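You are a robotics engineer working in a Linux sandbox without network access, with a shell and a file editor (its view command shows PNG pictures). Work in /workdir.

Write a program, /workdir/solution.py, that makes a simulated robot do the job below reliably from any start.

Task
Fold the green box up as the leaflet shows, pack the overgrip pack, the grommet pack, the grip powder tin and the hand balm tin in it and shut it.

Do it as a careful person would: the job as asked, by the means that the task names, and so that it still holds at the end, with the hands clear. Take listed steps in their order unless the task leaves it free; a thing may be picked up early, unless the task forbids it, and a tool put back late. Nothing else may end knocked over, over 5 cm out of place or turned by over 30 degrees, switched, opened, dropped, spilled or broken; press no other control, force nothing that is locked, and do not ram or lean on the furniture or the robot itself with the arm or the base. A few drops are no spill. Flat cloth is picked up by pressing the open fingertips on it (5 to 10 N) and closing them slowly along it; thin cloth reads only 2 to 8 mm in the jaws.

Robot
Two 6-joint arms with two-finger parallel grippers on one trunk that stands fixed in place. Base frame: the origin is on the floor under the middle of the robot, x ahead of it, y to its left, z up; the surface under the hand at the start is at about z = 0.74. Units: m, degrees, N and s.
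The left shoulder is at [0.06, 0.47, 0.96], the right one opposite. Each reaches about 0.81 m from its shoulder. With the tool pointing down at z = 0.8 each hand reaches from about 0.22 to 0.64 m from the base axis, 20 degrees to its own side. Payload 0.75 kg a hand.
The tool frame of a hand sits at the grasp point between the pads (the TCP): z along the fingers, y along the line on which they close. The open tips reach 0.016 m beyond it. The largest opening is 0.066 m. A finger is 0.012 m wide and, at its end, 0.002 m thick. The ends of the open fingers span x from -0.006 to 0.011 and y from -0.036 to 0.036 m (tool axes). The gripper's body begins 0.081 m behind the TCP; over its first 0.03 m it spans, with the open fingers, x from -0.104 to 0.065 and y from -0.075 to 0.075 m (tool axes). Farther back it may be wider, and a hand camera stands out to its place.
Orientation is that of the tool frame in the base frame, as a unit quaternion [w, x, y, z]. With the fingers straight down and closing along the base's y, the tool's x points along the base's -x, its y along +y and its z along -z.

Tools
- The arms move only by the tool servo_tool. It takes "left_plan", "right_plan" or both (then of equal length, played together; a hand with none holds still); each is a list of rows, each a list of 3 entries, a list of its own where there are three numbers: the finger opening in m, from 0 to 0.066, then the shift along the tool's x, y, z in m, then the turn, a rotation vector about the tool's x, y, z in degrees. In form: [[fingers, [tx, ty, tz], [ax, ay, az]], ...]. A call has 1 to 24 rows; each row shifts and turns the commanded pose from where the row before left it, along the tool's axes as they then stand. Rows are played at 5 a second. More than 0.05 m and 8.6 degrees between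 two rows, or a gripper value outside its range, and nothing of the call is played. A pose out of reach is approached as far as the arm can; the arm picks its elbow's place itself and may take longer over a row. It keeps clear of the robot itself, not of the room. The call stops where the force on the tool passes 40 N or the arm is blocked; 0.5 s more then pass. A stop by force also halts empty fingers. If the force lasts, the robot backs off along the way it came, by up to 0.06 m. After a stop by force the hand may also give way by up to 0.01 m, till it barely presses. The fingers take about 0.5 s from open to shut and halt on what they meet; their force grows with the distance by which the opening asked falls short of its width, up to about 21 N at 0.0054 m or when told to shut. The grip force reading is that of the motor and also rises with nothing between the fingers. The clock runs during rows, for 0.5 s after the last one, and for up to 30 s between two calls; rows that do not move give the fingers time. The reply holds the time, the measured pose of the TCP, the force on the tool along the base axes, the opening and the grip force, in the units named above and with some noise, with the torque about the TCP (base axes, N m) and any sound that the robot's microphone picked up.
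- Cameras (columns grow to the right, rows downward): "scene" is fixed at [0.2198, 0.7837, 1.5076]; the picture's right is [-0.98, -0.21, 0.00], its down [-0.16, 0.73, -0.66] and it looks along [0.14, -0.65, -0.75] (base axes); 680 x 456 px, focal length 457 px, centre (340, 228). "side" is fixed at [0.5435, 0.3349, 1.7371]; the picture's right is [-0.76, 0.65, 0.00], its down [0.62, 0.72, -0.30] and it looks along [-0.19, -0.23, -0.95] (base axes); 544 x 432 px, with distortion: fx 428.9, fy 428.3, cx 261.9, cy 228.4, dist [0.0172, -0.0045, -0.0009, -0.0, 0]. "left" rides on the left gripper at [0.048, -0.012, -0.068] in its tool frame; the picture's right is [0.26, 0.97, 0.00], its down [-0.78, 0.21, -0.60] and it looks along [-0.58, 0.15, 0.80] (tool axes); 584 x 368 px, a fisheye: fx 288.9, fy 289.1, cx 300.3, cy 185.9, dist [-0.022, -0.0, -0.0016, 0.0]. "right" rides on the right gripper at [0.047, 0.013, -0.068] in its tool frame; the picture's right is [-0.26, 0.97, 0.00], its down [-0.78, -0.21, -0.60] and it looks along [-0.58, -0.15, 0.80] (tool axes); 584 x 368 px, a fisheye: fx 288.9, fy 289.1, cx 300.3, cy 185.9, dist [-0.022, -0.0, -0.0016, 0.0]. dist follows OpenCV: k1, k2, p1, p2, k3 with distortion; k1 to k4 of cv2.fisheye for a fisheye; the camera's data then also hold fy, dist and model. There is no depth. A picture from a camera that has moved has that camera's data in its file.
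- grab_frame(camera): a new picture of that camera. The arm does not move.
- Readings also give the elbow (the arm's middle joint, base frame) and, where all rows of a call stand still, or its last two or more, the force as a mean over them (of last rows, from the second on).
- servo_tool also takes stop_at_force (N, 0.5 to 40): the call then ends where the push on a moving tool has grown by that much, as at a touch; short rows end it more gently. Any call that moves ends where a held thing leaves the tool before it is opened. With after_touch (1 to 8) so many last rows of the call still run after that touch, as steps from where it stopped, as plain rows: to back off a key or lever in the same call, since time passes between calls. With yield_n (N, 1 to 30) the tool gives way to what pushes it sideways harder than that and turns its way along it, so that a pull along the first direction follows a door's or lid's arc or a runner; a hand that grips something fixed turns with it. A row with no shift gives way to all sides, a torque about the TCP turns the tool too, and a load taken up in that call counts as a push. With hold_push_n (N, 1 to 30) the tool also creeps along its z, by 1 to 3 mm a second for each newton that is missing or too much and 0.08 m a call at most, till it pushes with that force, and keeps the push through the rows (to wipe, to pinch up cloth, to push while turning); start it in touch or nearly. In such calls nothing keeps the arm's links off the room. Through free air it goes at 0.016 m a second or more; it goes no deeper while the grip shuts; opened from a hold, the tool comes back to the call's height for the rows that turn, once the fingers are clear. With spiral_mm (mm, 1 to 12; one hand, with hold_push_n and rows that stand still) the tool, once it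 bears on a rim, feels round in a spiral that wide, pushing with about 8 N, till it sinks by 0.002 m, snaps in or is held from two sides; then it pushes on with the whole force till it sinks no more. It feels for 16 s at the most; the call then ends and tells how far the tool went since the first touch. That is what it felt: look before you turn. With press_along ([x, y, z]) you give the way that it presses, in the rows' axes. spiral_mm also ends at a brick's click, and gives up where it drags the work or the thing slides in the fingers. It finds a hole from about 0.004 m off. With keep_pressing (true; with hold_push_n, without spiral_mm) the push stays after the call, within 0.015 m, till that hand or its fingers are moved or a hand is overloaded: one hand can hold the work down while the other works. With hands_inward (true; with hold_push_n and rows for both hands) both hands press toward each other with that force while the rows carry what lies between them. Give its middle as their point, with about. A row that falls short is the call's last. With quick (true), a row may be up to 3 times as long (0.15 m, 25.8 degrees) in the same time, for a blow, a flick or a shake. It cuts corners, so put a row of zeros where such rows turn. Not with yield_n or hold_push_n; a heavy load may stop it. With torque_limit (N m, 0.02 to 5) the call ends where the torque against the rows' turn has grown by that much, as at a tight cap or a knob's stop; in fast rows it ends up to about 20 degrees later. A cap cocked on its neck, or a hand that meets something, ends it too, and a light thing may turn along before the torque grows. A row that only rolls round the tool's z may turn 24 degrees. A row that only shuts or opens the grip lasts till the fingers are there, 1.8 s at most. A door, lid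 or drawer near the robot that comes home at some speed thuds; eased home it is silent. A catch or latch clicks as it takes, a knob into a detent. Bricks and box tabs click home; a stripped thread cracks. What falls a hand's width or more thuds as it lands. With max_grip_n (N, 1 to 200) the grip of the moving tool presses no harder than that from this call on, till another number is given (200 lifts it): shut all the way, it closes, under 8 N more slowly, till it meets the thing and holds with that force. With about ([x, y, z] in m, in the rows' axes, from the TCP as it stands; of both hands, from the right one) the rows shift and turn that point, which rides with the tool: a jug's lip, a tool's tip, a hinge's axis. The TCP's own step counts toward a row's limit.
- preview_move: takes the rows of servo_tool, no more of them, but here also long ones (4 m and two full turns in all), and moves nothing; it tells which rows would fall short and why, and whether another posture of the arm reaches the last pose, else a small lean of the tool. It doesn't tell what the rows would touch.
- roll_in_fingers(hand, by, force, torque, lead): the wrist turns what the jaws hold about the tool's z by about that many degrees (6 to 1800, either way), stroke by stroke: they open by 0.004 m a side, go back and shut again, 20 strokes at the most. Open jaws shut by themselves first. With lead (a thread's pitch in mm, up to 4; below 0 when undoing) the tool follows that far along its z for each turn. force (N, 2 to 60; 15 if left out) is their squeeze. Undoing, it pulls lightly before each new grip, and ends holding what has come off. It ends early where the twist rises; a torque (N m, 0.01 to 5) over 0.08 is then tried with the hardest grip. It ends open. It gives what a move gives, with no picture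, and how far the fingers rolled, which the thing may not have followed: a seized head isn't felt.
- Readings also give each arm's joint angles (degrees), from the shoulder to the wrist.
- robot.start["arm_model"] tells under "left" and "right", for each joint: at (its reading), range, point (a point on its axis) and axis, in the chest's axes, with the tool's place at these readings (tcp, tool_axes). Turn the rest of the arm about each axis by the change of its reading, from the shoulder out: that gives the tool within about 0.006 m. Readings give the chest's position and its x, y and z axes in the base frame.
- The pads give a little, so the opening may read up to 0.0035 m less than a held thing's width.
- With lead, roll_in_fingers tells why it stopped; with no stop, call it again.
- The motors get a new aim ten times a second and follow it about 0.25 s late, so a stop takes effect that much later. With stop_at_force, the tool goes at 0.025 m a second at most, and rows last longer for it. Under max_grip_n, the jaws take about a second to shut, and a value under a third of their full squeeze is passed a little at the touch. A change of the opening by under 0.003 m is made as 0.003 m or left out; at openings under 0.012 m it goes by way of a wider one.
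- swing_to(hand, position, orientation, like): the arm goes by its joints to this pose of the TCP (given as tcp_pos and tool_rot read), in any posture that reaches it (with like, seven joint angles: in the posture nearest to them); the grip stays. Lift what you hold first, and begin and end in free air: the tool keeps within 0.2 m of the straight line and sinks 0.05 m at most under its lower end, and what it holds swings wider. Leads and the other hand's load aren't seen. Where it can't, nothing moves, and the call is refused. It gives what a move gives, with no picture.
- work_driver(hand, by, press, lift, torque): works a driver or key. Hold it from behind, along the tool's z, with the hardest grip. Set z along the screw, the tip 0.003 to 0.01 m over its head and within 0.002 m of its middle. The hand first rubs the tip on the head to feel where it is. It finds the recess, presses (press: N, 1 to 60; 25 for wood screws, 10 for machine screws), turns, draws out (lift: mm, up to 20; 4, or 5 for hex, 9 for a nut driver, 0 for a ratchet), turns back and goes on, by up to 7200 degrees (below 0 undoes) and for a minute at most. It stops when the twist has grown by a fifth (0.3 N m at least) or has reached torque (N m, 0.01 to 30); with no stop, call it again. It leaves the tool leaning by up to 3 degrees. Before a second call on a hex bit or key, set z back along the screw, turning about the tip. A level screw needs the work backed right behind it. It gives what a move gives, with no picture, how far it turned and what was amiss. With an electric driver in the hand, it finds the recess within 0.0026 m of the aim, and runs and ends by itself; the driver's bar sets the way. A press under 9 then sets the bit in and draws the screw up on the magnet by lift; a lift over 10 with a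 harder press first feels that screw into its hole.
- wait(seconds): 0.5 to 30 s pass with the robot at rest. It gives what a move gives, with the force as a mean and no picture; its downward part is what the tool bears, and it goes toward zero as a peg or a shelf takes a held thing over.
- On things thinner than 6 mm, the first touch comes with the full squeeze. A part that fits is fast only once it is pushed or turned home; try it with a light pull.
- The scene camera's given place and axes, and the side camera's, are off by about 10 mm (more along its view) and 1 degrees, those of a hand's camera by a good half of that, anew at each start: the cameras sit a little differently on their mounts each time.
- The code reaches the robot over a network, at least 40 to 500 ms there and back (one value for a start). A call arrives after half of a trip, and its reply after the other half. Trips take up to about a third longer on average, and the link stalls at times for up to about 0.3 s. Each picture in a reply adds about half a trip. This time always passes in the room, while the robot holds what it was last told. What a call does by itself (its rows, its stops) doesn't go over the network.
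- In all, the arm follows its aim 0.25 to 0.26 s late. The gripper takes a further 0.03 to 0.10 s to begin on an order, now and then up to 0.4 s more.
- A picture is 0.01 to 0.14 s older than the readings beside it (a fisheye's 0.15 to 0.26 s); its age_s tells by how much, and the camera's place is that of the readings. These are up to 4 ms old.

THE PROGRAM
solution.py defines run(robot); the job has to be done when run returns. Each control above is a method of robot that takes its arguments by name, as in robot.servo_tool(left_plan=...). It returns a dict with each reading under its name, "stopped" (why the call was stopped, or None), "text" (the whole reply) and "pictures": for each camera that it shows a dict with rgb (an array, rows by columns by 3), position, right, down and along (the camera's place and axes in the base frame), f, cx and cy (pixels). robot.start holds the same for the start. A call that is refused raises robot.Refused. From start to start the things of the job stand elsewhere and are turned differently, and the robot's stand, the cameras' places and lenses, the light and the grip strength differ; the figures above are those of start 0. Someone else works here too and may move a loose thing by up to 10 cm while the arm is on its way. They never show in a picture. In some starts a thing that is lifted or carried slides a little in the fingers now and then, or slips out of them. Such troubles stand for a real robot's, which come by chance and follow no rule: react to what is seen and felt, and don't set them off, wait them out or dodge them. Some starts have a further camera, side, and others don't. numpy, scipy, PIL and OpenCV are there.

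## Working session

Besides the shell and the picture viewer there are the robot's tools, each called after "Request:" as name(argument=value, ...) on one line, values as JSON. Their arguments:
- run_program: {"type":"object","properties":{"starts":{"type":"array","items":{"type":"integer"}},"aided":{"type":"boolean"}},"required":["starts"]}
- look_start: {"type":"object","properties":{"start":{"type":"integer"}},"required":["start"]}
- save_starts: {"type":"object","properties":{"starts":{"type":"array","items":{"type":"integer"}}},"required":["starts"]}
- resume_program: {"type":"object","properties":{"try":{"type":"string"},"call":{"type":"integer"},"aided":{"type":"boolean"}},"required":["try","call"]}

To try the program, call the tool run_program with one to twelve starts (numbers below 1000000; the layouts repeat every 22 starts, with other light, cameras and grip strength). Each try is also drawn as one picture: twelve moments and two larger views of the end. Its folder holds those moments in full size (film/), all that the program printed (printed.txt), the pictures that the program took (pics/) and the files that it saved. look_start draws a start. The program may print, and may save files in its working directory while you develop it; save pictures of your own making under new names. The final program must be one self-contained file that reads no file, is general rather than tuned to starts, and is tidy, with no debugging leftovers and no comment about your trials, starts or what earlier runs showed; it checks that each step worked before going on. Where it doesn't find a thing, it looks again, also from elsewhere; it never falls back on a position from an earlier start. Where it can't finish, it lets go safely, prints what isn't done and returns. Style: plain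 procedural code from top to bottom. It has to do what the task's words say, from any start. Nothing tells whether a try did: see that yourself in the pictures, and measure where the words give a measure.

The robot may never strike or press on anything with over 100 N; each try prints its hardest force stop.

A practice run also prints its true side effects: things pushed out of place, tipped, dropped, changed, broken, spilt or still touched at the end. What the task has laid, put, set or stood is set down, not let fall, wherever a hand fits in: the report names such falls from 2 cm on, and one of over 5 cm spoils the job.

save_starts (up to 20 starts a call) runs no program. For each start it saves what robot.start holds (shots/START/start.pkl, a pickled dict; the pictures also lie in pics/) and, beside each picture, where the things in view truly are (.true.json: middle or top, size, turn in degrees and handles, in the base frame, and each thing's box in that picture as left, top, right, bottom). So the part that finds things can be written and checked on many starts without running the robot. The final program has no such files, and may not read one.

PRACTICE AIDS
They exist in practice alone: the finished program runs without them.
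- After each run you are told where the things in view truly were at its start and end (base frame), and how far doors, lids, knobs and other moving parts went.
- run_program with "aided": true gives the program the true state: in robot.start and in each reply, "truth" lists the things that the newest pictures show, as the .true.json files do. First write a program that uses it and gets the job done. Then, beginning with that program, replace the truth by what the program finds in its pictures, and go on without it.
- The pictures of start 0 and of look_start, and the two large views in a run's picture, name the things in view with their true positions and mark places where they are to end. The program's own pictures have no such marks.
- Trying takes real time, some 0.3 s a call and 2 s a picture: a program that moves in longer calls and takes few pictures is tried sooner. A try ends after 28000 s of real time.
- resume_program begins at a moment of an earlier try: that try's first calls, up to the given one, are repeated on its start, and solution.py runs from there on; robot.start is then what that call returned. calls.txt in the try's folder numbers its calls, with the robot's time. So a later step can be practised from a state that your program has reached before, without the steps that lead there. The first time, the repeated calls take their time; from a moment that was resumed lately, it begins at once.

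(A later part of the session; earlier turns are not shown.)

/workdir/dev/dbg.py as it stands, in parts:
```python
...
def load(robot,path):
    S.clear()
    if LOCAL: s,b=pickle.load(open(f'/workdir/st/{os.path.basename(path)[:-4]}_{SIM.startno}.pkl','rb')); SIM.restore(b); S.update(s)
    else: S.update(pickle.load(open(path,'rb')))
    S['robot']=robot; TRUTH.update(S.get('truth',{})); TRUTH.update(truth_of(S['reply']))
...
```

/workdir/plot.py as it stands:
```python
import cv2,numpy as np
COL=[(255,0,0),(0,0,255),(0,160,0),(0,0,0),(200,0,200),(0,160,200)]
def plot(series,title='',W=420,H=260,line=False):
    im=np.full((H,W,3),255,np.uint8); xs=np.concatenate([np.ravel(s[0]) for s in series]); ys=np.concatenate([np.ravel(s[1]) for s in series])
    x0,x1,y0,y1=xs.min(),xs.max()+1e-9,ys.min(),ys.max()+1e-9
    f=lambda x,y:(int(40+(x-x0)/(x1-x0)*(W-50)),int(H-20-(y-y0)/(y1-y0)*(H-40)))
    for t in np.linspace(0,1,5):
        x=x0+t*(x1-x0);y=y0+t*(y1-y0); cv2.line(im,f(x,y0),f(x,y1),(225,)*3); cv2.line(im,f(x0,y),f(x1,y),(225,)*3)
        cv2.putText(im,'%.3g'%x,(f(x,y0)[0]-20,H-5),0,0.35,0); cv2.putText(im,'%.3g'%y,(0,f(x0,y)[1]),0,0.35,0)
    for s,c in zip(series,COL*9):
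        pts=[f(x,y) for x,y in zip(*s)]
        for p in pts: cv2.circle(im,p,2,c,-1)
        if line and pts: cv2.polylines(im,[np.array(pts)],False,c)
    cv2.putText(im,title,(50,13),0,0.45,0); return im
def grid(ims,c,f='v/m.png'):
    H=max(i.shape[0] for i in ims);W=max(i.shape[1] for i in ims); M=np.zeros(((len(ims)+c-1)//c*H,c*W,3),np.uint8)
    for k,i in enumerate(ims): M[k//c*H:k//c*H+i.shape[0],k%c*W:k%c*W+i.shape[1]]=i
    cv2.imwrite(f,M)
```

```bash
cd /workdir; cat src/d_see.py; for f in dev/dbg.py dev/x1.py dev/y1.py dev/r0.py dev/r1.py dev/r2.py dev/y4.py dev/y0.py; do echo "#### $f"; cat $f; done
```

```text
# ---------------------------------------------------------------- seeing

def rim_points():
    """Points along the panels' cut edges: panel's number, place in the flat blank, outward way."""
    rims = []
    for number, (name, (_, _, _, outline)) in enumerate(PANELS.items()):
        corners = np.array(outline, float)
        for a, b in zip(corners, np.roll(corners, -1, 0)):
            length = np.linalg.norm(b - a)
            out = np.array([b[1] - a[1], a[0] - b[0]]) / length
            for t in np.linspace(3 / length, 1 - 3 / length, int(length / 4)):
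                p = a + t * (b - a)
                if name == "inner wall" and out[1] < -0.9 and 28 < abs(p[0]) < 68:
                    if not 34 < abs(p[0]) < 62:
                        continue
                    p = p + 3 * out
                beyond = tuple(p + 0.5 * out)
                if all(cv2.pointPolygonTest(np.float32(o), beyond, False) < 0 for _, _, _, o in PANELS.values()):
                    rims.append((number, np.r_[p, 0] / 1000, np.r_[out, 0]))
    return [np.array(column) for column in zip(*rims)]


RIM_PANEL, RIM_AT, RIM_OUT = rim_points()


def mount(hand, x):
    """The hand camera's place and axes in the tool frame."""
    p, R = S[hand]["mount"]
    c = x[PART[hand]]
    return p + c[18:21], turn(c[21:24]) @ R


def camera_pose(pic, x=None):
    x = S["x"] if x is None else x
    name = pic["name"]
    if name in HANDS:
        (p, R), (mp, mR) = true_pose(name, pic["q"][name], x), mount(name, x)
        p, R, c = p + R @ mp, R @ mR, x[PART["jitter"]]
    else:
        (p, R), c = given_pose(pic), x[PART[name]]
    return p + c[:3], turn(c[3:]) @ R


def tagged(pic, name):
    return dict(pic, name=name, q={hand: S[hand]["q"] for hand in HANDS},
                opening={hand: S[hand]["opening"] for hand in HANDS})


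def picture(name):
    if name in HANDS:
        take_readings(S["robot"].wait(seconds=0.5))
    return tagged(S["robot"].grab_frame(camera=name)["pictures"][name], name)


def greenness(rgb):
    return (rgb[..., 1] - np.maximum(rgb[..., 0], rgb[..., 2] * 0.95)) / (rgb[..., 1] + rgb[..., 0] + 10.0)


def cross_cuts(pic, pose, points, along, out, reach):
    """Colours across edges, every half pixel from inside out, and pixels moved per metre of the point."""
    uv = project(pic, pose, points)
    slopes = np.stack([project(pic, pose, points + 1e-5 * e) - uv for e in np.eye(3)], -1) / 1e-5
    normal = unit(np.einsum("nij,nj->ni", slopes, along))[:, ::-1] * [1, -1]
    normal *= np.where(np.einsum("ni,nij,nj->n", normal, slopes, out) < 0, -1, 1)[:, None]
    steps = np.arange(-reach - 5, reach + 5.1, 0.5)
    colours = sample(pic["rgb"], uv[:, None] + normal[:, None] * steps[:, None])
    return colours, np.einsum("ni,nij->nj", normal, slopes)


def strongest(rise, allowed, least):
    """Offset, in pixels, of the best allowed peak in each cut, and whether there is one."""
    middle = rise.shape[1] // 2
    offsets = (np.arange(rise.shape[1]) - middle) / 2
    before, after = np.roll(rise, 1, 1), np.roll(rise, -1, 1)
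    peaks = allowed & (rise >= before) & (rise >= after) & (rise > least) & (abs(offsets) <= offsets[-1] - 5)
    best = (np.arange(len(rise)), (rise * peaks / (1 + 2 * (offsets / offsets[-1]) ** 2)).argmax(1))
    fine = 0.25 * (before - after)[best] / ((before - 2 * rise + after)[best] - 1e-9)
    return offsets[best[1]] + fine, peaks[best]


def finger_edges(pic, x, reach):
    """Misses between the fingers' modelled and seen outlines, and their slopes by the estimate."""
    hand = pic["name"]
    half = pic["opening"][hand] * 500
    lines = []
    for side in (-1, 1):
        for start, way, lengths, out in (
                ((-0.8, half - 0.1, 15.3), (-0.365, 0.101, -1), np.arange(2, 56, 3), -X),
                ((8.8, half + 2.4, 15.3), (0.201, 0.428, -1), np.arange(3, 46, 3), X),
                ((-0.8, half - 0.1, 15.3), (1, 0, 0), np.arange(2, 8.1, 1.5), Z)):
            start, way = np.array(start) * [1, side, 1], np.array(way) * [1, side, 1]
            lines += [((start + s * way) / 1000, way, out) for s in lengths]
    points, along, out = map(np.array, zip(*lines))
    pose = mount(hand, x)
    colours, pull = cross_cuts(pic, pose, points, along, out, reach)
    light = colours[..., 1]
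    allowed = (np.roll(light, 8, 1) < 80) & (np.roll(light, -8, 1) > 65)
    miss, found = strongest(gaussian_filter1d(light, 1.5, axis=1, order=1), allowed, 3)
    H = np.zeros((len(points), len(x)))
    H[:, PART[hand]][:, 18:] = -np.c_[pull, np.radians(np.cross(points - pose[0], pull))]
    return miss[found], H[found]


def camera_slopes(pic, x):
    """Shift and turn of the camera for a change in each part of the estimate."""
    p, R = camera_pose(pic, x)
    slopes = np.zeros((6, len(x)))
    for i in np.r_[PART[pic["name"]], PART["jitter"]]:
        p1, R1 = camera_pose(pic, x + 1e-4 * (np.arange(len(x)) == i))
        slopes[:, i] = np.r_[p1 - p, turn_of(R1 @ R.T)] / 1e-4
    return slopes


def box_edges(pic, x, reach):
    """Misses between the card's modelled and seen edges, and their slopes by the estimate."""
    pose, frames = camera_pose(pic, x), panel_frames(x)
    origins, axes = (np.array([frames[name][i] for name in PANELS])[RIM_PANEL] for i in (0, 1))
    points = origins + np.einsum("nij,nj->ni", axes, RIM_AT)
    out = np.einsum("nij,nj->ni", axes, RIM_OUT)
    sight = unit(pose[0] - points)
    face = axes[:, :, 2] * np.sign((axes[:, :, 2] * sight).sum(1))[:, None]
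    points = points - face * CARD / 2 * np.sign((out * sight).sum(1))[:, None]
    colours, pull = cross_cuts(pic, pose, points, np.cross(out, face), out, reach)
    green = greenness(colours)
    allowed = (np.roll(green, 9, 1) > 0.07) & (np.roll(green, -7, 1) < 0.02) & (np.roll(colours[..., 0], -7, 1) > 80)
    miss, found = strongest(gaussian_filter1d(colours[..., 0], 1.5, axis=1, order=1), allowed, 2)
    found &= ~((abs(abs(RIM_AT[:, 0]) - 0.087) < 0.004) & (abs(RIM_AT[:, 1]) < 0.14))
    H = -np.c_[pull, np.radians(np.cross(points - pose[0], pull))] @ pic["slopes"]
    H[:, :2] = pull[:, :2]
    for number, name in enumerate(PANELS):
        on = RIM_PANEL == number
        while name:
            parent, point, axis, _ = PANELS[name]
            origin, R = frames[name]
            swing = np.cross(R @ axis, points[on] - origin - R @ np.r_[point, 0] / 1000)
            H[on, INDEX.get(name, 2)] = np.radians((swing * pull[on]).sum(1))
            name = parent
    return miss[found], H[found]


def fit(pic, edges, reaches):
    """Correct the estimate so that modelled edges fall on seen ones; returns how many then do."""
    jitter = PART["jitter"]
    S["P"][jitter], S["P"][:, jitter] = 0, 0
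    loosen(jitter, JITTER, 0)
    pic["slopes"] = camera_slopes(pic, S["x"])
    root = np.linalg.cholesky(S["P"])
    u = np.zeros(len(root))
    for reach in reaches:
        miss, H = edges(pic, S["x"] + root @ u, reach)
        H = H @ root
        wanted = miss + H @ u
        for width in (reach, reach / 2, reach / 4, reach / 5, reach / 5):
            weight = 1 / (1 + ((wanted - H @ u) / width) ** 2) / max(1, reach / 5) ** 2
            knowledge = np.eye(len(u)) + H.T @ (H * weight[:, None])
            u = np.linalg.solve(knowledge, H.T @ (weight * wanted))
    S["x"] = S["x"] + root @ u
    S["P"] = root @ np.linalg.solve(knowledge, root.T)
    return int((abs(wanted - H @ u) < 1.2).sum()), len(miss)


def find_blank(pics):
    """Rough place and heading of the flat blank, from pictures laid onto the table."""
    cell = 0.005
    gx, gy = np.meshgrid(np.arange(-0.2, 1.1, cell), np.arange(-0.9, 1.0, cell))
    votes = np.zeros(gx.shape, np.float32)
    for pic in pics:
        rgb = sample(pic["rgb"], project(pic, camera_pose(pic), np.stack([gx, gy, 0 * gx + TABLE], -1)))
        votes += (greenness(rgb) > 0.07) * 1.0 - ((greenness(rgb) < 0.02) & (rgb[..., 0] > 110))
    best = (0, None)
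    for heading in range(-180, 180, 3):
        stencil = np.zeros((141, 141), np.float32)
        for _, _, _, outline in PANELS.values():
            corners = np.array(outline) / 1000 / cell @ turn(Z * heading)[:2, :2].T + 70
            cv2.fillPoly(stencil, [np.int32(corners.round())], 1.0)
        _, score, _, (i, j) = cv2.minMaxLoc(cv2.matchTemplate(votes, stencil, cv2.TM_CCORR) / stencil.sum())
        if score > best[0]:
            best = (score, (gx[j + 70, i + 70], gy[j + 70, i + 70], heading))
    return best


def begin(robot):
    S.clear()
    S.update(robot=robot, left={}, right={}, x=np.zeros(83))
    S["P"] = np.diag([0.03, 0.03, 5] + [0.05] * 14 + ARM_DOUBT * 2 + CAMERA_DOUBT * 2 + JITTER) ** 2
    S["fixed"] = [name for name in ("scene", "side") if name in robot.start["pictures"]]
    take_readings(robot.start)
    for hand in HANDS:
        (p, R), (cp, cR) = forward(hand, S[hand]["q"]), given_pose(robot.start["pictures"][hand])
        S[hand]["mount"] = (R.T @ (cp - p), R.T @ cR)
        restart_command(hand, 0.008, 0.008)


#### dev/dbg.py
import pickle, sys, os
np.set_printoptions(precision=1,suppress=True,linewidth=200)
SHORT={'front wall':'F','wall top':'T','inner wall':'I','back wall':'B','lid':'Lid','lid flap':'Fl','left side':'LS','right side':'RS','left front ear':'LFE','left back ear':'LBE','right front ear':'RFE','right back ear':'RBE','left lid wing':'LW','right lid wing':'RW'}
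TRUTH={}; LOG=[]; LOCAL=False; TOLD={}
def truth_of(reply):
    return {t['name'].replace('green box ',''):t for t in reply.get('truth') or []}
def shot(*a,**k): pass
def vs(v,f='%.0f'): return ','.join(f%x for x in v)
def tell(tag,*hands):
    T=TRUTH; b=T['green box']; now={SHORT[n]:T[n]['now'] for n in SHORT if n in T}
    now.update(x=b['centre'][0]*1000,y=b['centre'][1]*1000,yaw=b['yaw'],tilt=b['tilt'])
    s=' '.join(f"{n}={v:.0f}" for n,v in now.items() if abs(v-TOLD.get(n,0))>1.2); TOLD.update({n:v for n,v in now.items() if abs(v-TOLD.get(n,0))>1.2})
    for h in hands: s+=f" |{h[0]} miss {vs(in_box(tip_pose(h)[0])-in_box(S[h]['aim'][0]))} g{S[h]['opening']*1000:.0f}/{S['reply'][h+'_finger_force']:.0f}"+('' if LOCAL else f" F {vs(S['reply'][h+'_contact_force']@box_axes())}")
    if LOCAL:
        if hands: s+=' |'+' '.join(f"{SHORT.get(a,a)}/{SHORT.get(b,b)}:{np.linalg.norm(w):.0f}".replace('left finger','L').replace('right finger','R') for (a,b),w in SIM.contacts().items() if np.linalg.norm(w)>.6 and ('table' not in(a,b) or 'finger' in a+b))
        if SIM.notes: s+=f' !!{SIM.notes}'.replace('np.float64',''); SIM.notes={}
    print(f"[{S['reply']['t']:.0f}] {tag}: {s}",S['reply']['stopped'] or '',[v for k,v in S['reply'].items() if 'sound' in k or 'heard' in k] or '')
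class Counting:
    def __init__(s,r): s.r=r; s.start=r.start; s.Refused=r.Refused; TRUTH.clear(); TOLD.clear(); TRUTH.update(truth_of(r.start))
    def __getattr__(s,n):
        f=getattr(s.r,n)
        def g(**k):
            v=f(**k); S['calls']=S.get('calls',0)+1
            if v.get('truth'): TRUTH.update(truth_of(v))
            if not LOCAL: LOG.append(dict({k:x for k,x in v.items() if k!='pictures'},call=S['calls'],tool=n,camera=k.get('camera'),x=S['x'].copy(),cmd={h:S[h].get('command') for h in HANDS},aim={h:S[h].get('aim') for h in HANDS},lead={h:S[h].get('lead') for h in HANDS}))
            return v
        return g
def save(name):
    S['truth']=dict(TRUTH)
    if LOCAL: pickle.dump(({k:v for k,v in S.items() if k!='robot'},SIM.state()),open(f'/workdir/st/{name}_{SIM.startno}.pkl','wb'))
    else: pickle.dump({k:v for k,v in S.items() if k!='robot'},open(name+'.pkl','wb')); print('saved',name,'call',S.get('calls'))
def load(robot,path):
    S.clear()
    if LOCAL: s,b=pickle.load(open(f'/workdir/st/{os.path.basename(path)[:-4]}_{SIM.startno}.pkl','rb')); SIM.restore(b); S.update(s)
    else: S.update(pickle.load(open(path,'rb')))
    S['robot']=robot; TRUTH.update(S.get('truth',{})); TRUTH.update(truth_of(S['reply']))
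def quiet(f):
    def g(robot):
        try: f(Counting(robot))
        except Exception:
            import traceback; print(traceback.format_exc()[-400:])
        pickle.dump(LOG,open('log.pkl','wb'))
        pass
    return g
def true_box(): b=TRUTH['green box']; return np.r_[b['centre'][:2],b['yaw']]
def local_begin(robot):
    S.clear(); S.update(robot=robot,left={},right={},x=np.zeros(83),P=np.eye(83)*1e-8,fixed=[]); take_readings(robot.start)
    for h in HANDS: restart_command(h,0.008,0.008)
    S['bias']=np.zeros(3); cheat()
    for h in HANDS: swing(h,*tip_pose(h))
def cheat():
    S['x'][:3]=true_box()+S['bias']+(SIM.rng.normal(0,1,3)*[5e-4,5e-4,.15] if LOCAL else 0)
    for n in CREASES:
        if n in TRUTH: S['x'][INDEX[n]]=TRUTH[n]['now']
#### dev/x1.py
def setup(robot):
    begin(robot)
    pics=[tagged(p,n) for n,p in robot.start['pictures'].items()]
    print([fit(p,finger_edges,(40,25,12,6,3,3)) for p in pics if p['name'] in HANDS])
    S['x'][:3]=find_blank(pics)[1]
    print([fit(p,box_edges,(25,15,8,4,3)) for p in pics])
    for h in HANDS: swing(h,forward(h,S[h]['q'])[0],DOWN)
    for h,o,sg in(('left','right',1),('right','left',-1)):
        move(o,([0.3,-sg*0.42,1.0],attitude(sg*15)),step=0.04)
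        for (x,y,z),pitch,roll,tw in(((0,110,110),-5,0,-70),((-30,100,80),25,10,-30),((-30,80,90),0,0,70),((-20,120,80),35,-10,50),((0,100,70),5,0,0)):
            fly(h,hover(h,at(x,sg*y,z),pitch+5*(sg<0),sg*roll,sg*tw),0); pic=picture(h); n=fit(pic,finger_edges,(4,3)),fit(pic,box_edges,(25,12,6,3,3))
    print(S['x'][:3]*[1000,1000,1])
    LAY=pickle.load(open('/workdir/layouts.pkl','rb')); i=min(range(22),key=lambda i:np.linalg.norm((np.r_[LAY[i]['green box']['centre'][:2],LAY[i]['green box']['yaw']]-true_box())*[1,1,.002]))
    for n,t in LAY[i].items(): TRUTH.setdefault(n,t)
    S['edge']={0:.175,1:.21,2:.25,3:.21,4:.19,5:.215,6:.24,7:.21,8:.19,9:.19,10:.25,11:.19,12:.285,13:.17,14:.175,15:.215,16:.24,17:.24,18:.24,19:.18,20:.195,21:.18}[i]
    S['bias']=S['x'][:3]-true_box(); print('bias',S['bias']*[1000,1000,1]); save('cal')
#### dev/y1.py
def look(*a,**k):
    if not LOCAL: S['robot'].grab_frame(camera='side' if 'side' in S['fixed'] else 'scene')
    cheat()
def pose_for(front,least):
    t=TRUTH['goods board']; R=turn(Z*t['yaw']); e=EDGE[SIM.startno%22] if LOCAL else S['edge']
    pts=np.array([t['centre']+R@[a,b,0] for a in np.linspace(-.075,.075,9) for b in np.linspace(-.12,.12,13)])
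    for cy in np.arange(least,.4,.005):
        yaw=-8; cx=max(.39,e+.12)
        b=(pts-[cx,cy,0])@turn(Z*yaw)*1000
        if not((abs(b[:,0])<100)&(b[:,1]>-front)).any(): return np.array([cx,cy,yaw])+S['bias']
def first():
    move('right',([.3,-.35,.98],))
    fold('right side',74,135,pose_for(215,.2)); save('A')
    fold('left side',74); save('sides')
def ears():
    fold_ears()
    save('ears')
def run(robot):
    local_begin(robot); first(); ears(); roll_front(); save('locked')
#### dev/r0.py
def look():
    for c in S['fixed']+['left']: S['robot'].grab_frame(camera=c)
    cheat()
#### dev/r1.py
def look():
    for c in S['fixed']+['left']: S['robot'].grab_frame(camera=c)
    cheat()
def run(robot):
    setup(robot); first(); ears(); fold('inner wall',22); save('inner'); roll_front(); stand_by(); save('locked')
#### dev/r2.py
def run(robot):
    load(robot,'/workdir/runs/041_start0/roof.pkl')
    press_top(); roll_inner(); stand_by(); save('locked')
#### dev/y4.py
def place(pose,**tops):
    """put the blank at a pose with creases folded to given max angles and released"""
    inv={v:k for k,v in SHORT.items()}; d=SIM.d; a=SIM.m.joint('box').qposadr[0]
    d.qpos[a:a+7]=[pose[0],pose[1],.7415,cos(pose[2]/2),0,0,sin(pose[2]/2)]
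    for k,t in tops.items():
        for n in ({'S':['LS','RS'],'FE':['LFE','RFE'],'BE':['LBE','RBE'],'W':['LW','RW']}.get(k,[k])):
            i=CREASES.index(inv[n]); SIM.top[i]=t; SIM.rest[i]=.605*(t-15); d.qpos[SIM.cq[i]]=np.radians(SIM.rest[i]+(t-SIM.rest[i])/9)
    SIM.run(.3); TRUTH.update(truth_of(SIM.reply())); cheat()
def run(robot):
    local_begin(robot); move('right',([.3,-.35,.98],))
    p=pose_for(215,.2); p[0]=.37
    for _ in range(2): place(p,**eval(os.environ.get('C','dict(S=145,FE=150,BE=150,I=70,T=15)'))); tell('placed')
    raise_front(); press_top(); roll_inner(); stand_by(); save('locked')
#### dev/y0.py
def run(robot):
    local_begin(robot); s=''
    for sx in(-1,1):
        p=(35*sx,-160,8)
        f=lambda l:finger(p,attitude(bearing('right',at(*p)),l),0,56)
        l=easiest('right',f,range(20,53)); e=at(116*sx,140,0)
        s+=f' | sx{sx} lean {l} room {room("right",f(l)):.0f} L {min(room("left",finger((116*sx,y,z),tool(0,-15),1,66)) for y,z in((140,1),(93,58))):.0f} earx {e[0]:.3f} edge {e[0]-EDGE[SIM.startno]:.3f}'
    S['x'][:3]=pose_for(200); f=lambda l:finger((0,-55,8),tool(0,l,90),0,56); l=easiest('right',f,range(20,53))
    print(SIM.startno,s,'A',vs(S['x'][:3]*[1000,1000,1]),l,round(room('right',f(l))),'B',vs(pose_for(135)*[1000,1000,1]))
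```

```bash
cd /workdir; cat dev/sim.py lsim.py; ls runs | tail -15; ls runs/042_start0 runs/041_start0 runs/041_start0/pics | head -70
```

```text
"""Local stand-in for the robot (dev only). Needs the src functions in the namespace (exec'ed by lsim.py)."""
import mujoco, pickle
from scipy.spatial.transform import Rotation as Rot
LAY=pickle.load(open('/workdir/layouts.pkl','rb'))
EDGE={0:.175,1:.21,2:.25,3:.21,4:.19,5:.215,6:.24,7:.21,8:.19,9:.19,10:.25,11:.19,12:.285,13:.17,14:.175,15:.215,16:.24,17:.24,18:.24,19:.18,20:.195,21:.18}
ITEM={'overgrip pack':(.45,.2,.7),'grommet pack':(.1,.35,.8),'grip powder tin':(.9,.8,.1),'hand balm tin':(.95,.95,.95)}
def fs(v): return ' '.join('%.6g'%x for x in np.ravel(v))
class Refused(Exception): pass
class Sim:
    Refused=Refused
    def __init__(s,start,k=None,mu=None,err=1.0,pose=None):
        rng=s.rng=np.random.default_rng(start); L=LAY[start%22]; s.startno=start
        s.k=k=k or rng.uniform(.125,.195); s.mu=mu=mu or rng.uniform(.36,.54)
        s.kp=np.degrees(np.array([2.6,4.8,5.4,2.0,2.3,.6]))*np.exp(rng.normal(0,.12,6)); fr=np.radians(STICK)*s.kp*np.exp(rng.normal(0,.1,6))
        s.sag=SAG*(1+rng.normal(0,.03,6)); s.fr=fr
        assets=''; body=''; act=''; eq=''
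        def fing(sg):
            v=[]
            for t in(0,95):
                for x in(-.8-.365*t,8.8+.2*t):
                    for y in(.101*t+.15,2.4+.427*t): v.append([x,sg*y,15.3-t])
            return np.array(v)/1000
        for sg in(1,-1): assets+=f'<mesh name="f{sg}" vertex="{fs(fing(sg))}"/>'
        for h in HANDS:
            def J(i,ax): return f'<joint name="{h}{i}" axis="{fs(ax)}" frictionloss="{fr[i]}" solreffriction=".004 1" solimpfriction=".999 .9999 .001" damping="{s.kp[i]*.09}" armature="{[.1,.4,.4,.14,.05,.02][i]}"/>'
            own='contype="2" conaffinity="5"' if h=='left' else 'contype="4" conaffinity="3"'
            e=np.array([sin(CRANK),0,cos(CRANK)])*UPPER
            def box(n,lo,hi): lo,hi=np.array(lo)/1000,np.array(hi)/1000; return f'<geom name="{h} {n}" type="box" pos="{fs((lo+hi)/2)}" size="{fs((hi-lo)/2)}" mass=".1" {own} rgba=".35 .35 .38 1"/>'
            F=''.join(f'<body gravcomp="1"><joint name="{h}f{sg}" type="slide" axis="0 {sg} 0" range="0 .0335" armature=".24" damping="60"/><geom name="{h} finger{sg}" type="mesh" mesh="f{sg}" mass=".08" {own} rgba="{".5 .3 .3" if sg>0 else ".3 .3 .5"} 1"/><geom name="{h} finger pad{sg}" type="box" pos=".004 {sg*.0008} .0053" size=".0048 .0008 .0098" mass="0" {own}/></body>' for sg in(1,-1))
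            body+=f'''<body pos="{fs(SHOULDER[h])}" gravcomp="1">{J(0,Z)}<geom type="sphere" size=".04" mass=".5" {own} rgba=".3 .3 .3 1"/><body gravcomp="1">{J(1,Y)}<geom name="{h} upper" type="capsule" fromto="0 0 0 {fs(e)}" size=".03" mass=".8" {own} rgba=".3 .3 .3 1"/>
<body pos="{fs(e)}" gravcomp="1">{J(2,Y)}<geom name="{h} fore" type="capsule" fromto="0 0 0 0 0 {FORE}" size=".033" mass=".5" {own} rgba=".3 .3 .3 1"/><body pos="0 0 {FORE}" gravcomp="1">{J(3,Z)}<geom size=".02" mass=".1" {own}/><body gravcomp="1">{J(4,Y)}<geom name="{h} wrist" type="capsule" fromto="0 0 0 0 0 .04" size=".033" mass=".1" {own} rgba=".3 .3 .3 1"/>
<body name="{h}" pos="0 0 {WRIST}" gravcomp="1">{J(5,Z)}{box("palm",[-35,-52,-135],[35,52,-81])}{box("d405",[-104,-23,-125],[-35,23,-81])}{box("fisheye",[30,-29,-95],[65,29,-62])}{F}</body></body></body></body></body></body>'''
            act+=''.join(f'<position joint="{h}{i}" kp="{s.kp[i]}"/>' for i in range(6))+f'<position joint="{h}f1" kp="{4*21/.0054}" forcerange="-42 42"/>'
            eq+=f'<joint joint1="{h}f1" joint2="{h}f-1" solref=".004 1" solimp=".999 .9999 .001"/>'
        def panel(n):
            nonlocal assets
            par,pt,ax,o=PANELS[n]; pp=np.array(PANELS[par][1] if par else (0,0)); o=np.array(o,float)-pt
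            if 'ear' in n: o[(abs(o[:,0])<90)&(abs(o[:,1])<1),0]*=91.3/89.5
            if n=='inner wall': o[:,1]=np.maximum(o[:,1],-51)
            area=cv2.contourArea(np.float32(o))*1e-6
            g=f'name="{n}" mass="{area*.45}" priority="1" friction="{mu} .002 .0001" condim="3" solref=".005 1" solimp=".99 .999 .001" rgba=".2 .6 .35 1" conaffinity="7"'
            if len(o)==4 and abs(area*1e6-np.prod(np.ptp(o,axis=0)))<1: G=f'<geom type="box" pos="{fs(np.r_[o.mean(0),0]/1000)}" size="{fs(np.r_[np.ptp(o,axis=0),3]/2000)}" {g}/>'
            else: assets+=f'<mesh name="{n}" vertex="{fs([np.r_[p,z]/1000 for p in o for z in(-1.5,1.5)])}"/>'; G=f'<geom type="mesh" mesh="{n}" {g}/>'
            kids=''.join(panel(c) for c in PANELS if PANELS[c][0]==n)
            if not par: return G+kids
            return f'<body name="{n}" pos="{fs(np.r_[np.array(pt)-pp,0]/1000)}"><joint name="{n}" axis="{fs(ax)}" solreffriction=".004 1" solimpfriction=".999 .9999 .001" range="-.6 3.1" solreflimit=".005 1" solimplimit=".99 .999 .001" armature="2e-5" damping=".004"/>{G}{kids}</body>'
        b=L['green box']; pose=pose or (*b['centre'][:2],b['yaw'])
        body+=f'<body name="floor" pos="{pose[0]} {pose[1]} .7415" euler="0 0 {np.radians(pose[2])}"><freejoint name="box"/>{panel("floor")}</body>'
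        for n,c in ITEM.items():
            t=L[n]; sz=np.array(t['size'])/2
            body+=f'<body name="{n}" pos="{fs(t["centre"])}" euler="0 0 {np.radians(t["yaw"])}"><freejoint name="{n}"/><geom name="{n}" type="{"cylinder" if "tin" in n else "box"}" size="{fs(sz[1:] if "tin" in n else sz)}" mass=".03" friction=".6" condim="4" rgba="{fs(c)} 1" conaffinity="7"/></body>'
        t=L['goods board']; e=EDGE[start%22]
        body+=f'<geom name="board" type="box" pos="{fs(t["centre"][:2])} .744" size=".075 .12 .004" euler="0 0 {np.radians(t["yaw"])}" rgba=".55 .33 .15 1" conaffinity="7"/><geom name="table" type="box" pos="{e+.4} 0 .69" size=".4 .9 .05" friction=".8" rgba=".85 .75 .55 1" conaffinity="7"/><geom name="platform" type="box" pos="-.03 0 .795" size=".2 .7 .035" rgba=".2 .2 .22 1" conaffinity="7"/>'
        s.xml=f'<mujoco><compiler angle="radian"/><option timestep=".002" cone="elliptic" impratio="20" integrator="implicitfast" noslip_iterations="3"/><default><geom solref=".005 1" solimp=".99 .999 .001"/></default><asset>{assets}</asset><worldbody>{body}</worldbody><actuator>{act}</actuator><equality>{eq}</equality></mujoco>'
        m=s.m=mujoco.MjModel.from_xml_string(s.xml); d=s.d=mujoco.MjData(m)
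        s.cj=np.array([m.joint(n).id for n in CREASES]); s.cq=m.jnt_qposadr[s.cj]
        ln={'front wall':172,'wall top':167,'inner wall':167,'back wall':172,'lid':165,'lid flap':155}
        s.M=np.array([k/146*ln.get(n,48 if 'ear' in n else 130 if 'wing' in n else 146) for n in CREASES])*rng.uniform(.95,1.05,14)*1.1; s.top=np.full(14,15.); m.jnt_stiffness[s.cj]=s.M/.26; m.dof_frictionloss[m.jnt_dofadr[s.cj]]=s.M*.1
        s.rest=np.zeros(14); s.locked=False; s.notes={}; s.film=[]; s.sound=[]; s.hardest=0
        s.qa={h:m.joint(h+'0').qposadr[0] for h in HANDS}; s.off={h:rng.normal(0,1,6)*[.07,.07,.1,.2,.15,.3]*err for h in HANDS}
        s.cmd={}; s.qc={}; s.g={}; s.gc={}; s.lag={}; s.gmax=42*rng.uniform(.85,1.15)
        for h,p in zip(HANDS,([.34,.10,1.04],[.325,-.14,1.04])):
            s.cmd[h]=(np.array(p),DOWN.copy()); s.lag[h]=s.qc[h]=q=inverse(h,*s.cmd[h]); s.g[h]=s.gc[h]=OPEN
            d.qpos[s.qa[h]:s.qa[h]+8]=np.r_[np.radians(q+s.sag*weight_on(q)*.7),.033,.033]
        m.actuator_forcerange[[6,13]]=-s.gmax,s.gmax
        s.run(.5); s.start=s.reply()
    def angles(s): return np.degrees(s.d.qpos[s.cq])
    def run(s,T,goal=None):
        m,d=s.m,s.d; n=int(round(T/.02)); q0=dict(s.qc); sag={}
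        for h in HANDS:
            w=weight_on(s.qc[h])+[0,1.2,0,0,0,0]; sag[h]=s.sag*w
            if hasattr(s,'F'): w=w+.8*np.degrees(jacobian(s.qc[h])[:3].T@s.F[h])
            m.dof_frictionloss[m.joint(h+'1').dofadr[0]]=s.fr[1]+np.radians(RUB[1]*abs(w[1]))*s.kp[1]
        for i in range(n):
            for j,h in enumerate(HANDS):
                if goal and h in goal: s.qc[h]=q0[h]+(goal[h]-q0[h])*(i+1)/n
                s.lag[h]=s.lag[h]+(s.qc[h]-s.lag[h])*.2; s.gc[h]+=np.clip(s.g[h]-s.gc[h],-.0026,.0026)
                d.ctrl[7*j:7*j+6]=np.radians(s.lag[h]+sag[h]); d.ctrl[7*j+6]=s.gc[h]/2
            mujoco.mj_step(m,d,10); a=s.angles()
            s.rest=np.maximum(s.rest,.53*(a-15)); s.rest+=np.maximum(0,.625*(a-15)-s.rest)*.02/4
            s.top=np.maximum(s.top,a); m.jnt_stiffness[s.cj[3*s.locked:]]=(s.M*np.interp(s.top,(15,30),(1.02,.9))/np.radians(s.top-.53*(s.top-15)))[3*s.locked:]
            if not s.locked and abs(a[:3].sum()-270)<4 and abs(a[0]-90)<6: s.locked=True; s.sound.append('click'); s.rest[:3]=90; m.jnt_stiffness[s.cj[:3]]=3
            m.qpos_spring[s.cq]=np.radians(s.rest)
        s.watch()
    def contacts(s):
        out={}; f=np.zeros(6)
        for i in range(s.d.ncon):
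            c=s.d.contact[i]; mujoco.mj_contactForce(s.m,s.d,i,f); a,b=[s.m.geom(g).name.replace(' pad','') for g in c.geom]
            w=c.frame.reshape(3,3).T@f[:3]
            if a>b: a,b,w=b,a,-w
            out[a,b]=out.get((a,b),0)+w
        return out
    def watch(s):
        s.F={h:np.zeros(3) for h in HANDS}
        for (a,b),w in s.contacts().items():
            n=np.linalg.norm(w); ab=a+'/'+b
            for h in HANDS: s.F[h]+=w*(b.startswith(h+' finger')-a.startswith(h+' finger'))
            arm=[x.split()[0] in HANDS and x not in PANELS for x in(a,b)]
            if n>.02 and (all(arm) or any(x in ab for x in('palm','d405','fisheye','wrist','fore','upper','platform')) or 'board' in ab and not any(x in ab for x in ITEM)): s.notes[ab]=max(s.notes.get(ab,0),round(n,1))
        s.hardest=max(s.hardest,*[np.linalg.norm(f) for f in s.F.values()])
    def read_force(s,h):
        q=np.degrees(s.d.qpos[s.qa[h]:s.qa[h]+6]); j=7*HANDS.index(h)
        return -np.linalg.pinv(np.degrees(jacobian(q)[:3]).T)@s.d.actuator_force[j:j+6]
    def reply(s,stopped=None):
        r={'t':s.d.time,'stopped':stopped,'text':' '.join(s.sound),'pictures':{}}
        if s.sound: r['sound']=s.sound
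        s.sound=[]
        for j,(h,side) in enumerate(zip(HANDS,(-1,1))):
            q=np.degrees(s.d.qpos[s.qa[h]:s.qa[h]+6])+s.off[h]; p,R=forward(h,q)
            r.update({h+'_joint angles':np.insert(q*[side,1,1,side,1,side],2,0).round(1),h+'_tcp_pos':p,h+'_opening':s.d.qpos[s.qa[h]+6:s.qa[h]+8].sum(),h+'_contact_force':s.read_force(h),h+'_mean force':s.read_force(h),h+'_finger_force':round(abs(s.d.actuator_force[7*j+6])/2,1)})
        R=s.d.body('floor').xmat.reshape(3,3)
        r['truth']=[dict(name='green box',centre=s.d.body('floor').xpos.copy(),yaw=round(atan(R[1,0],R[0,0]),1),tilt=round(np.degrees(np.arccos(min(1,R[2,2])))))]+[dict(name='green box '+n,now=a) for n,a in zip(CREASES,s.angles())]
        for n in ITEM: R=s.d.body(n).xmat.reshape(3,3); r['truth'].append(dict(name=n,centre=s.d.body(n).xpos.copy(),yaw=atan(R[1,0],R[0,0])))
        r['truth'].append(LAY[s.startno%22]['goods board'])
        return r
    def servo_tool(s,left_plan=None,right_plan=None,max_grip_n=None,stop_at_force=None):
        plans={h:p for h,p in zip(HANDS,(left_plan,right_plan)) if p}; stopped=None; jit={h:s.rng.normal(0,1,6)*([4e-4]*3+[.15]*3) for h in HANDS}
        for h in plans:
            if max_grip_n: s.m.actuator_forcerange[7*HANDS.index(h)+6]=-min(s.gmax,2*max_grip_n),s.gmax
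        for i in range(len(list(plans.values())[0])):
            goal={}
            for h,plan in plans.items():
                g,sh,tu=plan[i]; p,R=s.cmd[h]; s.cmd[h]=(p+R@sh,R@turn(tu)); q=inverse(h,s.cmd[h][0]+jit[h][:3],turn(jit[h][3:])@s.cmd[h][1])
                goal[h]=np.clip(q,[-175,-104,12,-175,-105,-175],[175,70,178,175,126,175])-s.off[h]
                if g<=0: s.g[h]=-.006
                elif abs(g-s.g[h])>=.0015: s.g[h]=min(OPEN,s.g[h]+np.sign(g-s.g[h])*max(.003,abs(g-s.g[h])))
            s.run(.2,goal)
            if max(np.linalg.norm(s.F[h]) for h in plans)>40: 
                stopped='force'
                for h in plans: q=np.degrees(s.d.qpos[s.qa[h]:s.qa[h]+6]); s.qc[h]=q; s.cmd[h]=forward(h,q+s.off[h])
                break
        s.run(.8); return s.reply(stopped)
    def swing_to(s,hand,position,orientation):
        s.cmd[hand]=(np.array(position),Rot.from_quat(np.roll(orientation,-1)).as_matrix()); s.run(1.5,{hand:inverse(hand,*s.cmd[hand])-s.off[hand]}); s.run(.8); return s.reply()
    def wait(s,seconds): s.run(seconds); return s.reply()
    def grab_frame(s,camera): return s.reply()
    def state(s): return pickle.dumps({k:v for k,v in s.__dict__.items() if k!='film'})
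    def restore(s,b): s.__dict__.update(pickle.loads(b))
    def view(s,az,el,span=.36,at_=(0,0,.05),W=320,H=240,tag=''):
        b=s.d.body('floor'); R=b.xmat.reshape(3,3); R=turn(Z*atan(R[1,0],R[0,0])); c=b.xpos+R@at_
        f=-R@[cos(az)*cos(el),sin(az)*cos(el),sin(el)]; r=R@[-sin(az),cos(az),0]; dn=np.cross(f,r); D=.9
        u,v=np.meshgrid((np.arange(W)-W/2)/W*span/D,(np.arange(H)-H/2)/W*span/D); vec=unit(f+u[...,None]*r+v[...,None]*dn)
        gid=np.zeros(W*H,np.int32); dist=np.zeros(W*H); nor=np.zeros(W*H*3); s.m.geom_group[[s.m.geom(n).id for n in('platform','left upper','right upper','left fore','right fore')]]=3
        mujoco.mj_multiRay(s.m,s.d,c-f*D,vec.ravel(),np.array([1,1,1,0,0,0],np.uint8),1,-1,gid,dist,nor,W*H,5.)
        nor=nor.reshape(-1,3); sh=.55+.55*(nor@unit(-f*.6-dn*.7+r*.35)); im=np.where(gid[:,None]<0,1,s.m.geom_rgba[gid,:3]*sh[:,None]).reshape(H,W,3); g=gid.reshape(H,W)
        im[(g!=np.roll(g,1,0))|(g!=np.roll(g,1,1))]*=.45
        im=np.ascontiguousarray(np.clip(im[...,::-1]*255,0,255)).astype(np.uint8); cv2.putText(im,tag,(3,13),0,.45,(0,0,200),1); return im
"""python lsim.py exp.py[,more.py] start [start...] : runs the experiment's run() in the local sim"""
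import glob,sys,time,os
os.environ['OMP_NUM_THREADS']=os.environ['OPENBLAS_NUM_THREADS']='1'
for f in sorted(glob.glob('/workdir/src/*.py'))+['dev/dbg.py','dev/sim.py']+sys.argv[1].split(','): exec(compile(open(f).read(),f,'exec'))
from plot import grid
LOCAL=True
def shot(tag,*views,**k):
    if os.environ.get('V'):
        for v in views or [(-60,30)]: SIM.film.append(SIM.view(*v,tag=tag,**k))
for n in sys.argv[2:]:
    t=time.time(); SIM=Sim(int(n),**eval(os.environ.get('P','{}'))); print(f'--- start {n} k={SIM.k:.2f} mu={SIM.mu:.2f}')
    try: run(Counting(SIM))
    except RuntimeError as e: print('ERROR',e)
    print(f'sim {SIM.d.time:.0f}s real {time.time()-t:.0f}s hardest {SIM.hardest:.0f}',SIM.notes or '')
    if SIM.film: grid(SIM.film,int(os.environ['V']))
032_start1
033_start1
034_start0
034_start2
035_start0
035_start2
036_start0
036_start1
036_start6
037_start0
038_start0
039_start0
040_start0
041_start0
042_start0
runs/041_start0:
calls.txt
film
film.png
locked.pkl
log.pkl
pics
printed.txt
roof.pkl
solution.py

runs/041_start0/pics:
386_left.json
386_left.png
413_scene.json
413_scene.png
414_side.json
414_side.png
415_left.json
415_left.png

runs/042_start0:
calls.txt
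film
film.png
locked.pkl
log.pkl
pics
printed.txt
solution.py
```

```bash
cd /workdir; cat runs/041_start0/printed.txt; cat runs/042_start0/printed.txt; cat runs/040_start0/printed.txt | tail -30; python - <<'E'
import pickle
L=pickle.load(open('runs/041_start0/log.pkl','rb'))
for t in L[-1]['truth']: print(t)
E
```

```text
[660] (-174, 14, 35, 1, 0): T=4 I=40 LS=88 RS=84 LFE=87 LBE=75 RFE=85 RBE=84 x=411 y=240 yaw=9 |r miss 2,-1,-2 g0/16 F -13,-14,5  
[662] (-152, 29, 37, 3, 1.5): F=6 T=10 I=58 |r miss 1,2,2 g0/16 F -14,-15,4  
[664] (-138, 43, 38, 3, 1.5): F=21 I=56 |r miss 4,-1,-1 g0/16 F -15,-18,5  
[666] (-122, 58, 40, 3, 1): F=39 |r miss 3,-1,-0 g0/16 F -14,-17,4  
[668] (-100, 73, 42, 3, 0): F=58 I=53 |r miss 2,-2,-2 g0/16 F -13,-16,4  
[669] (-78, 78, 45, 3, -1): F=76 I=50 LFE=88 RFE=87 |r miss 1,0,-2 g0/16 F -11,-15,5  
[671] (-60, 74, 45, 3, -2): F=90 LFE=90 RFE=91 |r miss 1,1,1 g0/16 F -16,-21,5  
[672] (-51, 62, 45, 1, -5): T=20 I=77 |r miss -0,2,3 g0/17 F -14,-16,9  
saved roof call 349
[679] both: F=80 T=16 I=102 RS=86 LFE=89 RFE=88 |l miss -3,1,-1 g40/1 F 2,-0,11  
[683] (-59, 53, 30, 12): F=85 I=114 RS=88 y=237 |l miss -3,3,-7 g30/1 F 5,-6,2  
[684] (-60, 48, 22, 12): F=89 I=124 RFE=90 |l miss -3,1,-4 g22/4 F 5,-6,6  
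[686] (-63, 43, 16, 11): F=90 T=19 I=131 LFE=90 |l miss -3,0,-2 g18/7 F -10,6,12  
[687] (-66, 38, 11, 10): T=24 |l miss -2,-0,2 g16/15 F -10,7,17  
[689] (-67, 28, 9, 10): T=43 I=126 |l miss -2,-2,7 g12/11 F -9,7,19  
[692] (-67, 15, 9, 5): T=55 I=121 |l miss -1,-3,4 g11/6 F -6,3,12  
[693] (-73, 15, 0): T=58 |l miss 0,-2,3 g8/21 F -14,15,6  
[695] rolled: F=88 T=41 I=110 x=416 y=228 tilt=9  
saved locked call 365
[685] pressed: F=79 T=18 I=98 LS=88 RS=86 LFE=89 LBE=75 RFE=88 RBE=84 x=411 y=240 yaw=9 |l miss -1,-1,5 g30/0 F -0,-4,23  
[688] let go: I=101 |r miss -2,1,-5 g0/16 F -7,-7,6  
[693] both: F=80 I=103 RS=87 |l miss -1,1,-1 g44/1 F 1,-1,8  
[697] (-52, 46, 34, 6): F=85 T=16 I=113 y=237 |l miss -2,1,-3 g34/0 F 2,-3,8  
[698] (-55, 36, 24, 6): F=90 I=130 LFE=90 RFE=90 |l miss -2,-0,-1 g24/2 F 2,-4,9  
[700] (-61, 28, 16, 6): T=29 I=128 x=414 |l miss 1,-3,4 g18/9 F -8,7,11  
[702] (-66, 20, 11, 6): T=50 I=123 |l miss 1,-3,5 g13/7 F -9,9,12  
[704] (-68, 12, 8, 6): T=57 I=121 |l miss 1,-4,6 g9/7 F -6,7,12  
[705] (-73, 12, 0, 6): T=59 |l miss 1,-4,5 g8/22 F -11,12,11  
[707] rolled: F=52 T=28 I=74 RS=85 LFE=88 RFE=87 x=412 y=245  
saved locked call 368
saved ears call 284
[572] STOP: I=11 x=415 y=215 stopped in row 3 (left hand): the held thing left the tool; the commanded pose is now the measured one 
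[572] rocked:  |l miss 0,0,0 g54/0 F 2,-2,2 stopped in row 3 (left hand): the held thing left the tool; the commanded pose is now the measured one 
[577] rest:   
[592] rocked: I=21 RFE=85 x=413 y=225 |l miss -1,1,-0 g51/0 F 6,-8,14  
[597] rest:   
[609] rocked: T=4 y=228 |l miss -0,2,-1 g48/0 F 5,-6,17  
[615] rest:   
[625] STOP: T=7 I=59 LBE=75 x=409 y=239 stopped in row 14 (left hand): the held thing left the tool; the commanded pose is now the measured one 
[628] upright:  |l miss 0,0,0 g18/3 F 7,-10,2  
[631] rest: T=2 I=31 x=411  
[643] upright: T=13 I=66 |l miss 1,0,2 g20/1 F 7,-11,14  
[647] rest: T=3 I=35  
saved inner call 336
[660] (-172, 16, 35, 2, 1): T=5 I=43 |r miss -4,0,-5 g0/16 F -12,-12,5  
[662] (-152, 27, 38, 4, 2): F=6 T=10 I=58 |r miss -5,4,-2 g0/17 F -11,-13,7  
[664] (-140, 43, 40, 4, 2): F=21 I=53 |r miss -3,0,-6 g0/17 F 0,-3,-9  
[666] (-125, 57, 42, 5, 1): F=43 I=50 |r miss -5,1,-6 g0/16 F -0,-5,-3  
[667] (-100, 71, 45, 5, -1): F=67 T=8 I=45 RS=84 |r miss -5,0,-7 g0/16 F -11,-15,5  
[669] (-78, 73, 45, 4, -4): F=86 I=44 LFE=89 RFE=89 |r miss -5,1,-6 g0/17 F -12,-16,7  
[670] (-63, 68, 45, 2, -6): F=92 T=30 I=41 LS=88 LFE=118 RFE=102 y=241 |r miss -3,-3,-2 g0/17 F -22,-28,16  
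[672] STOP: T=44 I=34 LFE=111 RFE=99 x=413 y=243 stopped in row 3 (right hand): the force on the tool passed its limit at 40 N (the readings are from after the stop); the commanded pose is now the measured one 
^^^
  File "solution.py", line 289, in move
    play({hand: track + track[-1:]}, free, **options)
    ~~~~^^^^^^^^^^^^^^^^^^^^^^^^^^^^^^^^^^^^^^^^^^^^^
  File "solution.py", line 266, in play
    raise Setback(stopped)
<run_path>.Setback: stopped in row 3 (right hand): the force on the tool passed its limit at 40 N (the readings are from after the stop); the commanded pose is now the measured one

{'name': 'green box', 'centre': [0.417, 0.227, 0.782], 'size': [0.173, 0.153, 0.003], 'yaw': 9.0, 'tilt': 9, 'foot_top_z': [0.762, 0.802]}
{'name': 'overgrip pack', 'centre': [0.346, -0.09, 0.758], 'size': [0.056, 0.04, 0.021], 'yaw': -2.0, 'tilt': 0, 'foot_top_z': [0.748, 0.769]}
{'name': 'green box inside', 'top': [0.417, 0.229, 0.783], 'size': [0.146, 0.116], 'yaw': 9.0}
{'name': 'grommet pack', 'centre': [0.426, -0.092, 0.758], 'size': [0.047, 0.035, 0.02], 'yaw': -2.0, 'tilt': 0, 'foot_top_z': [0.748, 0.768]}
{'name': 'grip powder tin', 'centre': [0.342, -0.195, 0.758], 'size': [0.044, 0.044, 0.02], 'yaw': -2.0, 'tilt': 0, 'foot_top_z': [0.748, 0.768]}
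{'name': 'hand balm tin', 'centre': [0.422, -0.197, 0.758], 'size': [0.04, 0.04, 0.02], 'yaw': -2.0, 'tilt': 0, 'foot_top_z': [0.748, 0.768]}
{'name': 'green box right front ear', 'centre': [0.481, 0.167, 0.825], 'handles': [[0.459, 0.163, 0.819]], 'moves': 'turns', 'axis': [0.09, -0.11, -0.99], 'pivot': [0.509, 0.171, 0.828], 'now': 89.5, 'shut_open': [90.0, 0.0]}
{'name': 'green box inner wall', 'centre': [0.421, 0.172, 0.825], 'handles': [[0.421, 0.179, 0.808]], 'moves': 'turns', 'axis': [-0.98, -0.15, -0.11], 'pivot': [0.42, 0.161, 0.849], 'now': 110.3, 'shut_open': [90.0, 0.0]}
{'name': 'green box front wall', 'centre': [0.424, 0.154, 0.818], 'moves': 'turns', 'axis': [-0.98, -0.15, -0.11], 'pivot': [0.427, 0.152, 0.791], 'now': 88.3, 'shut_open': [90.0, 0.0]}
{'name': 'green box wall top', 'centre': [0.42, 0.159, 0.846], 'moves': 'turns', 'axis': [-0.98, -0.15, -0.11], 'pivot': [0.421, 0.156, 0.844], 'now': 40.7, 'shut_open': [90.0, 0.0]}
{'name': 'green box right side', 'centre': [0.499, 0.243, 0.818], 'moves': 'turns', 'axis': [0.14, -0.98, 0.12], 'pivot': [0.502, 0.24, 0.792], 'now': 88.1, 'shut_open': [90.0, 0.0]}
{'name': 'green box left front ear', 'centre': [0.367, 0.149, 0.812], 'handles': [[0.391, 0.151, 0.804]], 'moves': 'turns', 'axis': [-0.15, 0.1, 0.98], 'pivot': [0.338, 0.145, 0.808], 'now': 89.5, 'shut_open': [90.0, 0.0]}
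{'name': 'green box right back ear', 'centre': [0.46, 0.314, 0.806], 'handles': [[0.438, 0.312, 0.8]], 'moves': 'turns', 'axis': [-0.09, 0.11, 0.99], 'pivot': [0.49, 0.315, 0.809], 'now': 84.2, 'shut_open': [90.0, 0.0]}
{'name': 'goods board', 'centre': [0.383, -0.146, 0.746], 'size': [0.15, 0.24, 0.012], 'yaw': -2.0, 'tilt': 0, 'foot_top_z': [0.74, 0.752]}
{'name': 'green box left side', 'centre': [0.328, 0.217, 0.799], 'moves': 'turns', 'axis': [-0.14, 0.98, -0.12], 'pivot': [0.332, 0.214, 0.773], 'now': 88.6, 'shut_open': [90.0, 0.0]}
{'name': 'box leaflet', 'centre': [0.647, 0.123, 0.873], 'size': [0.42, 0.193, 0.265], 'yaw': -101.0, 'tilt': 0, 'foot_top_z': [0.74, 1.005]}
```

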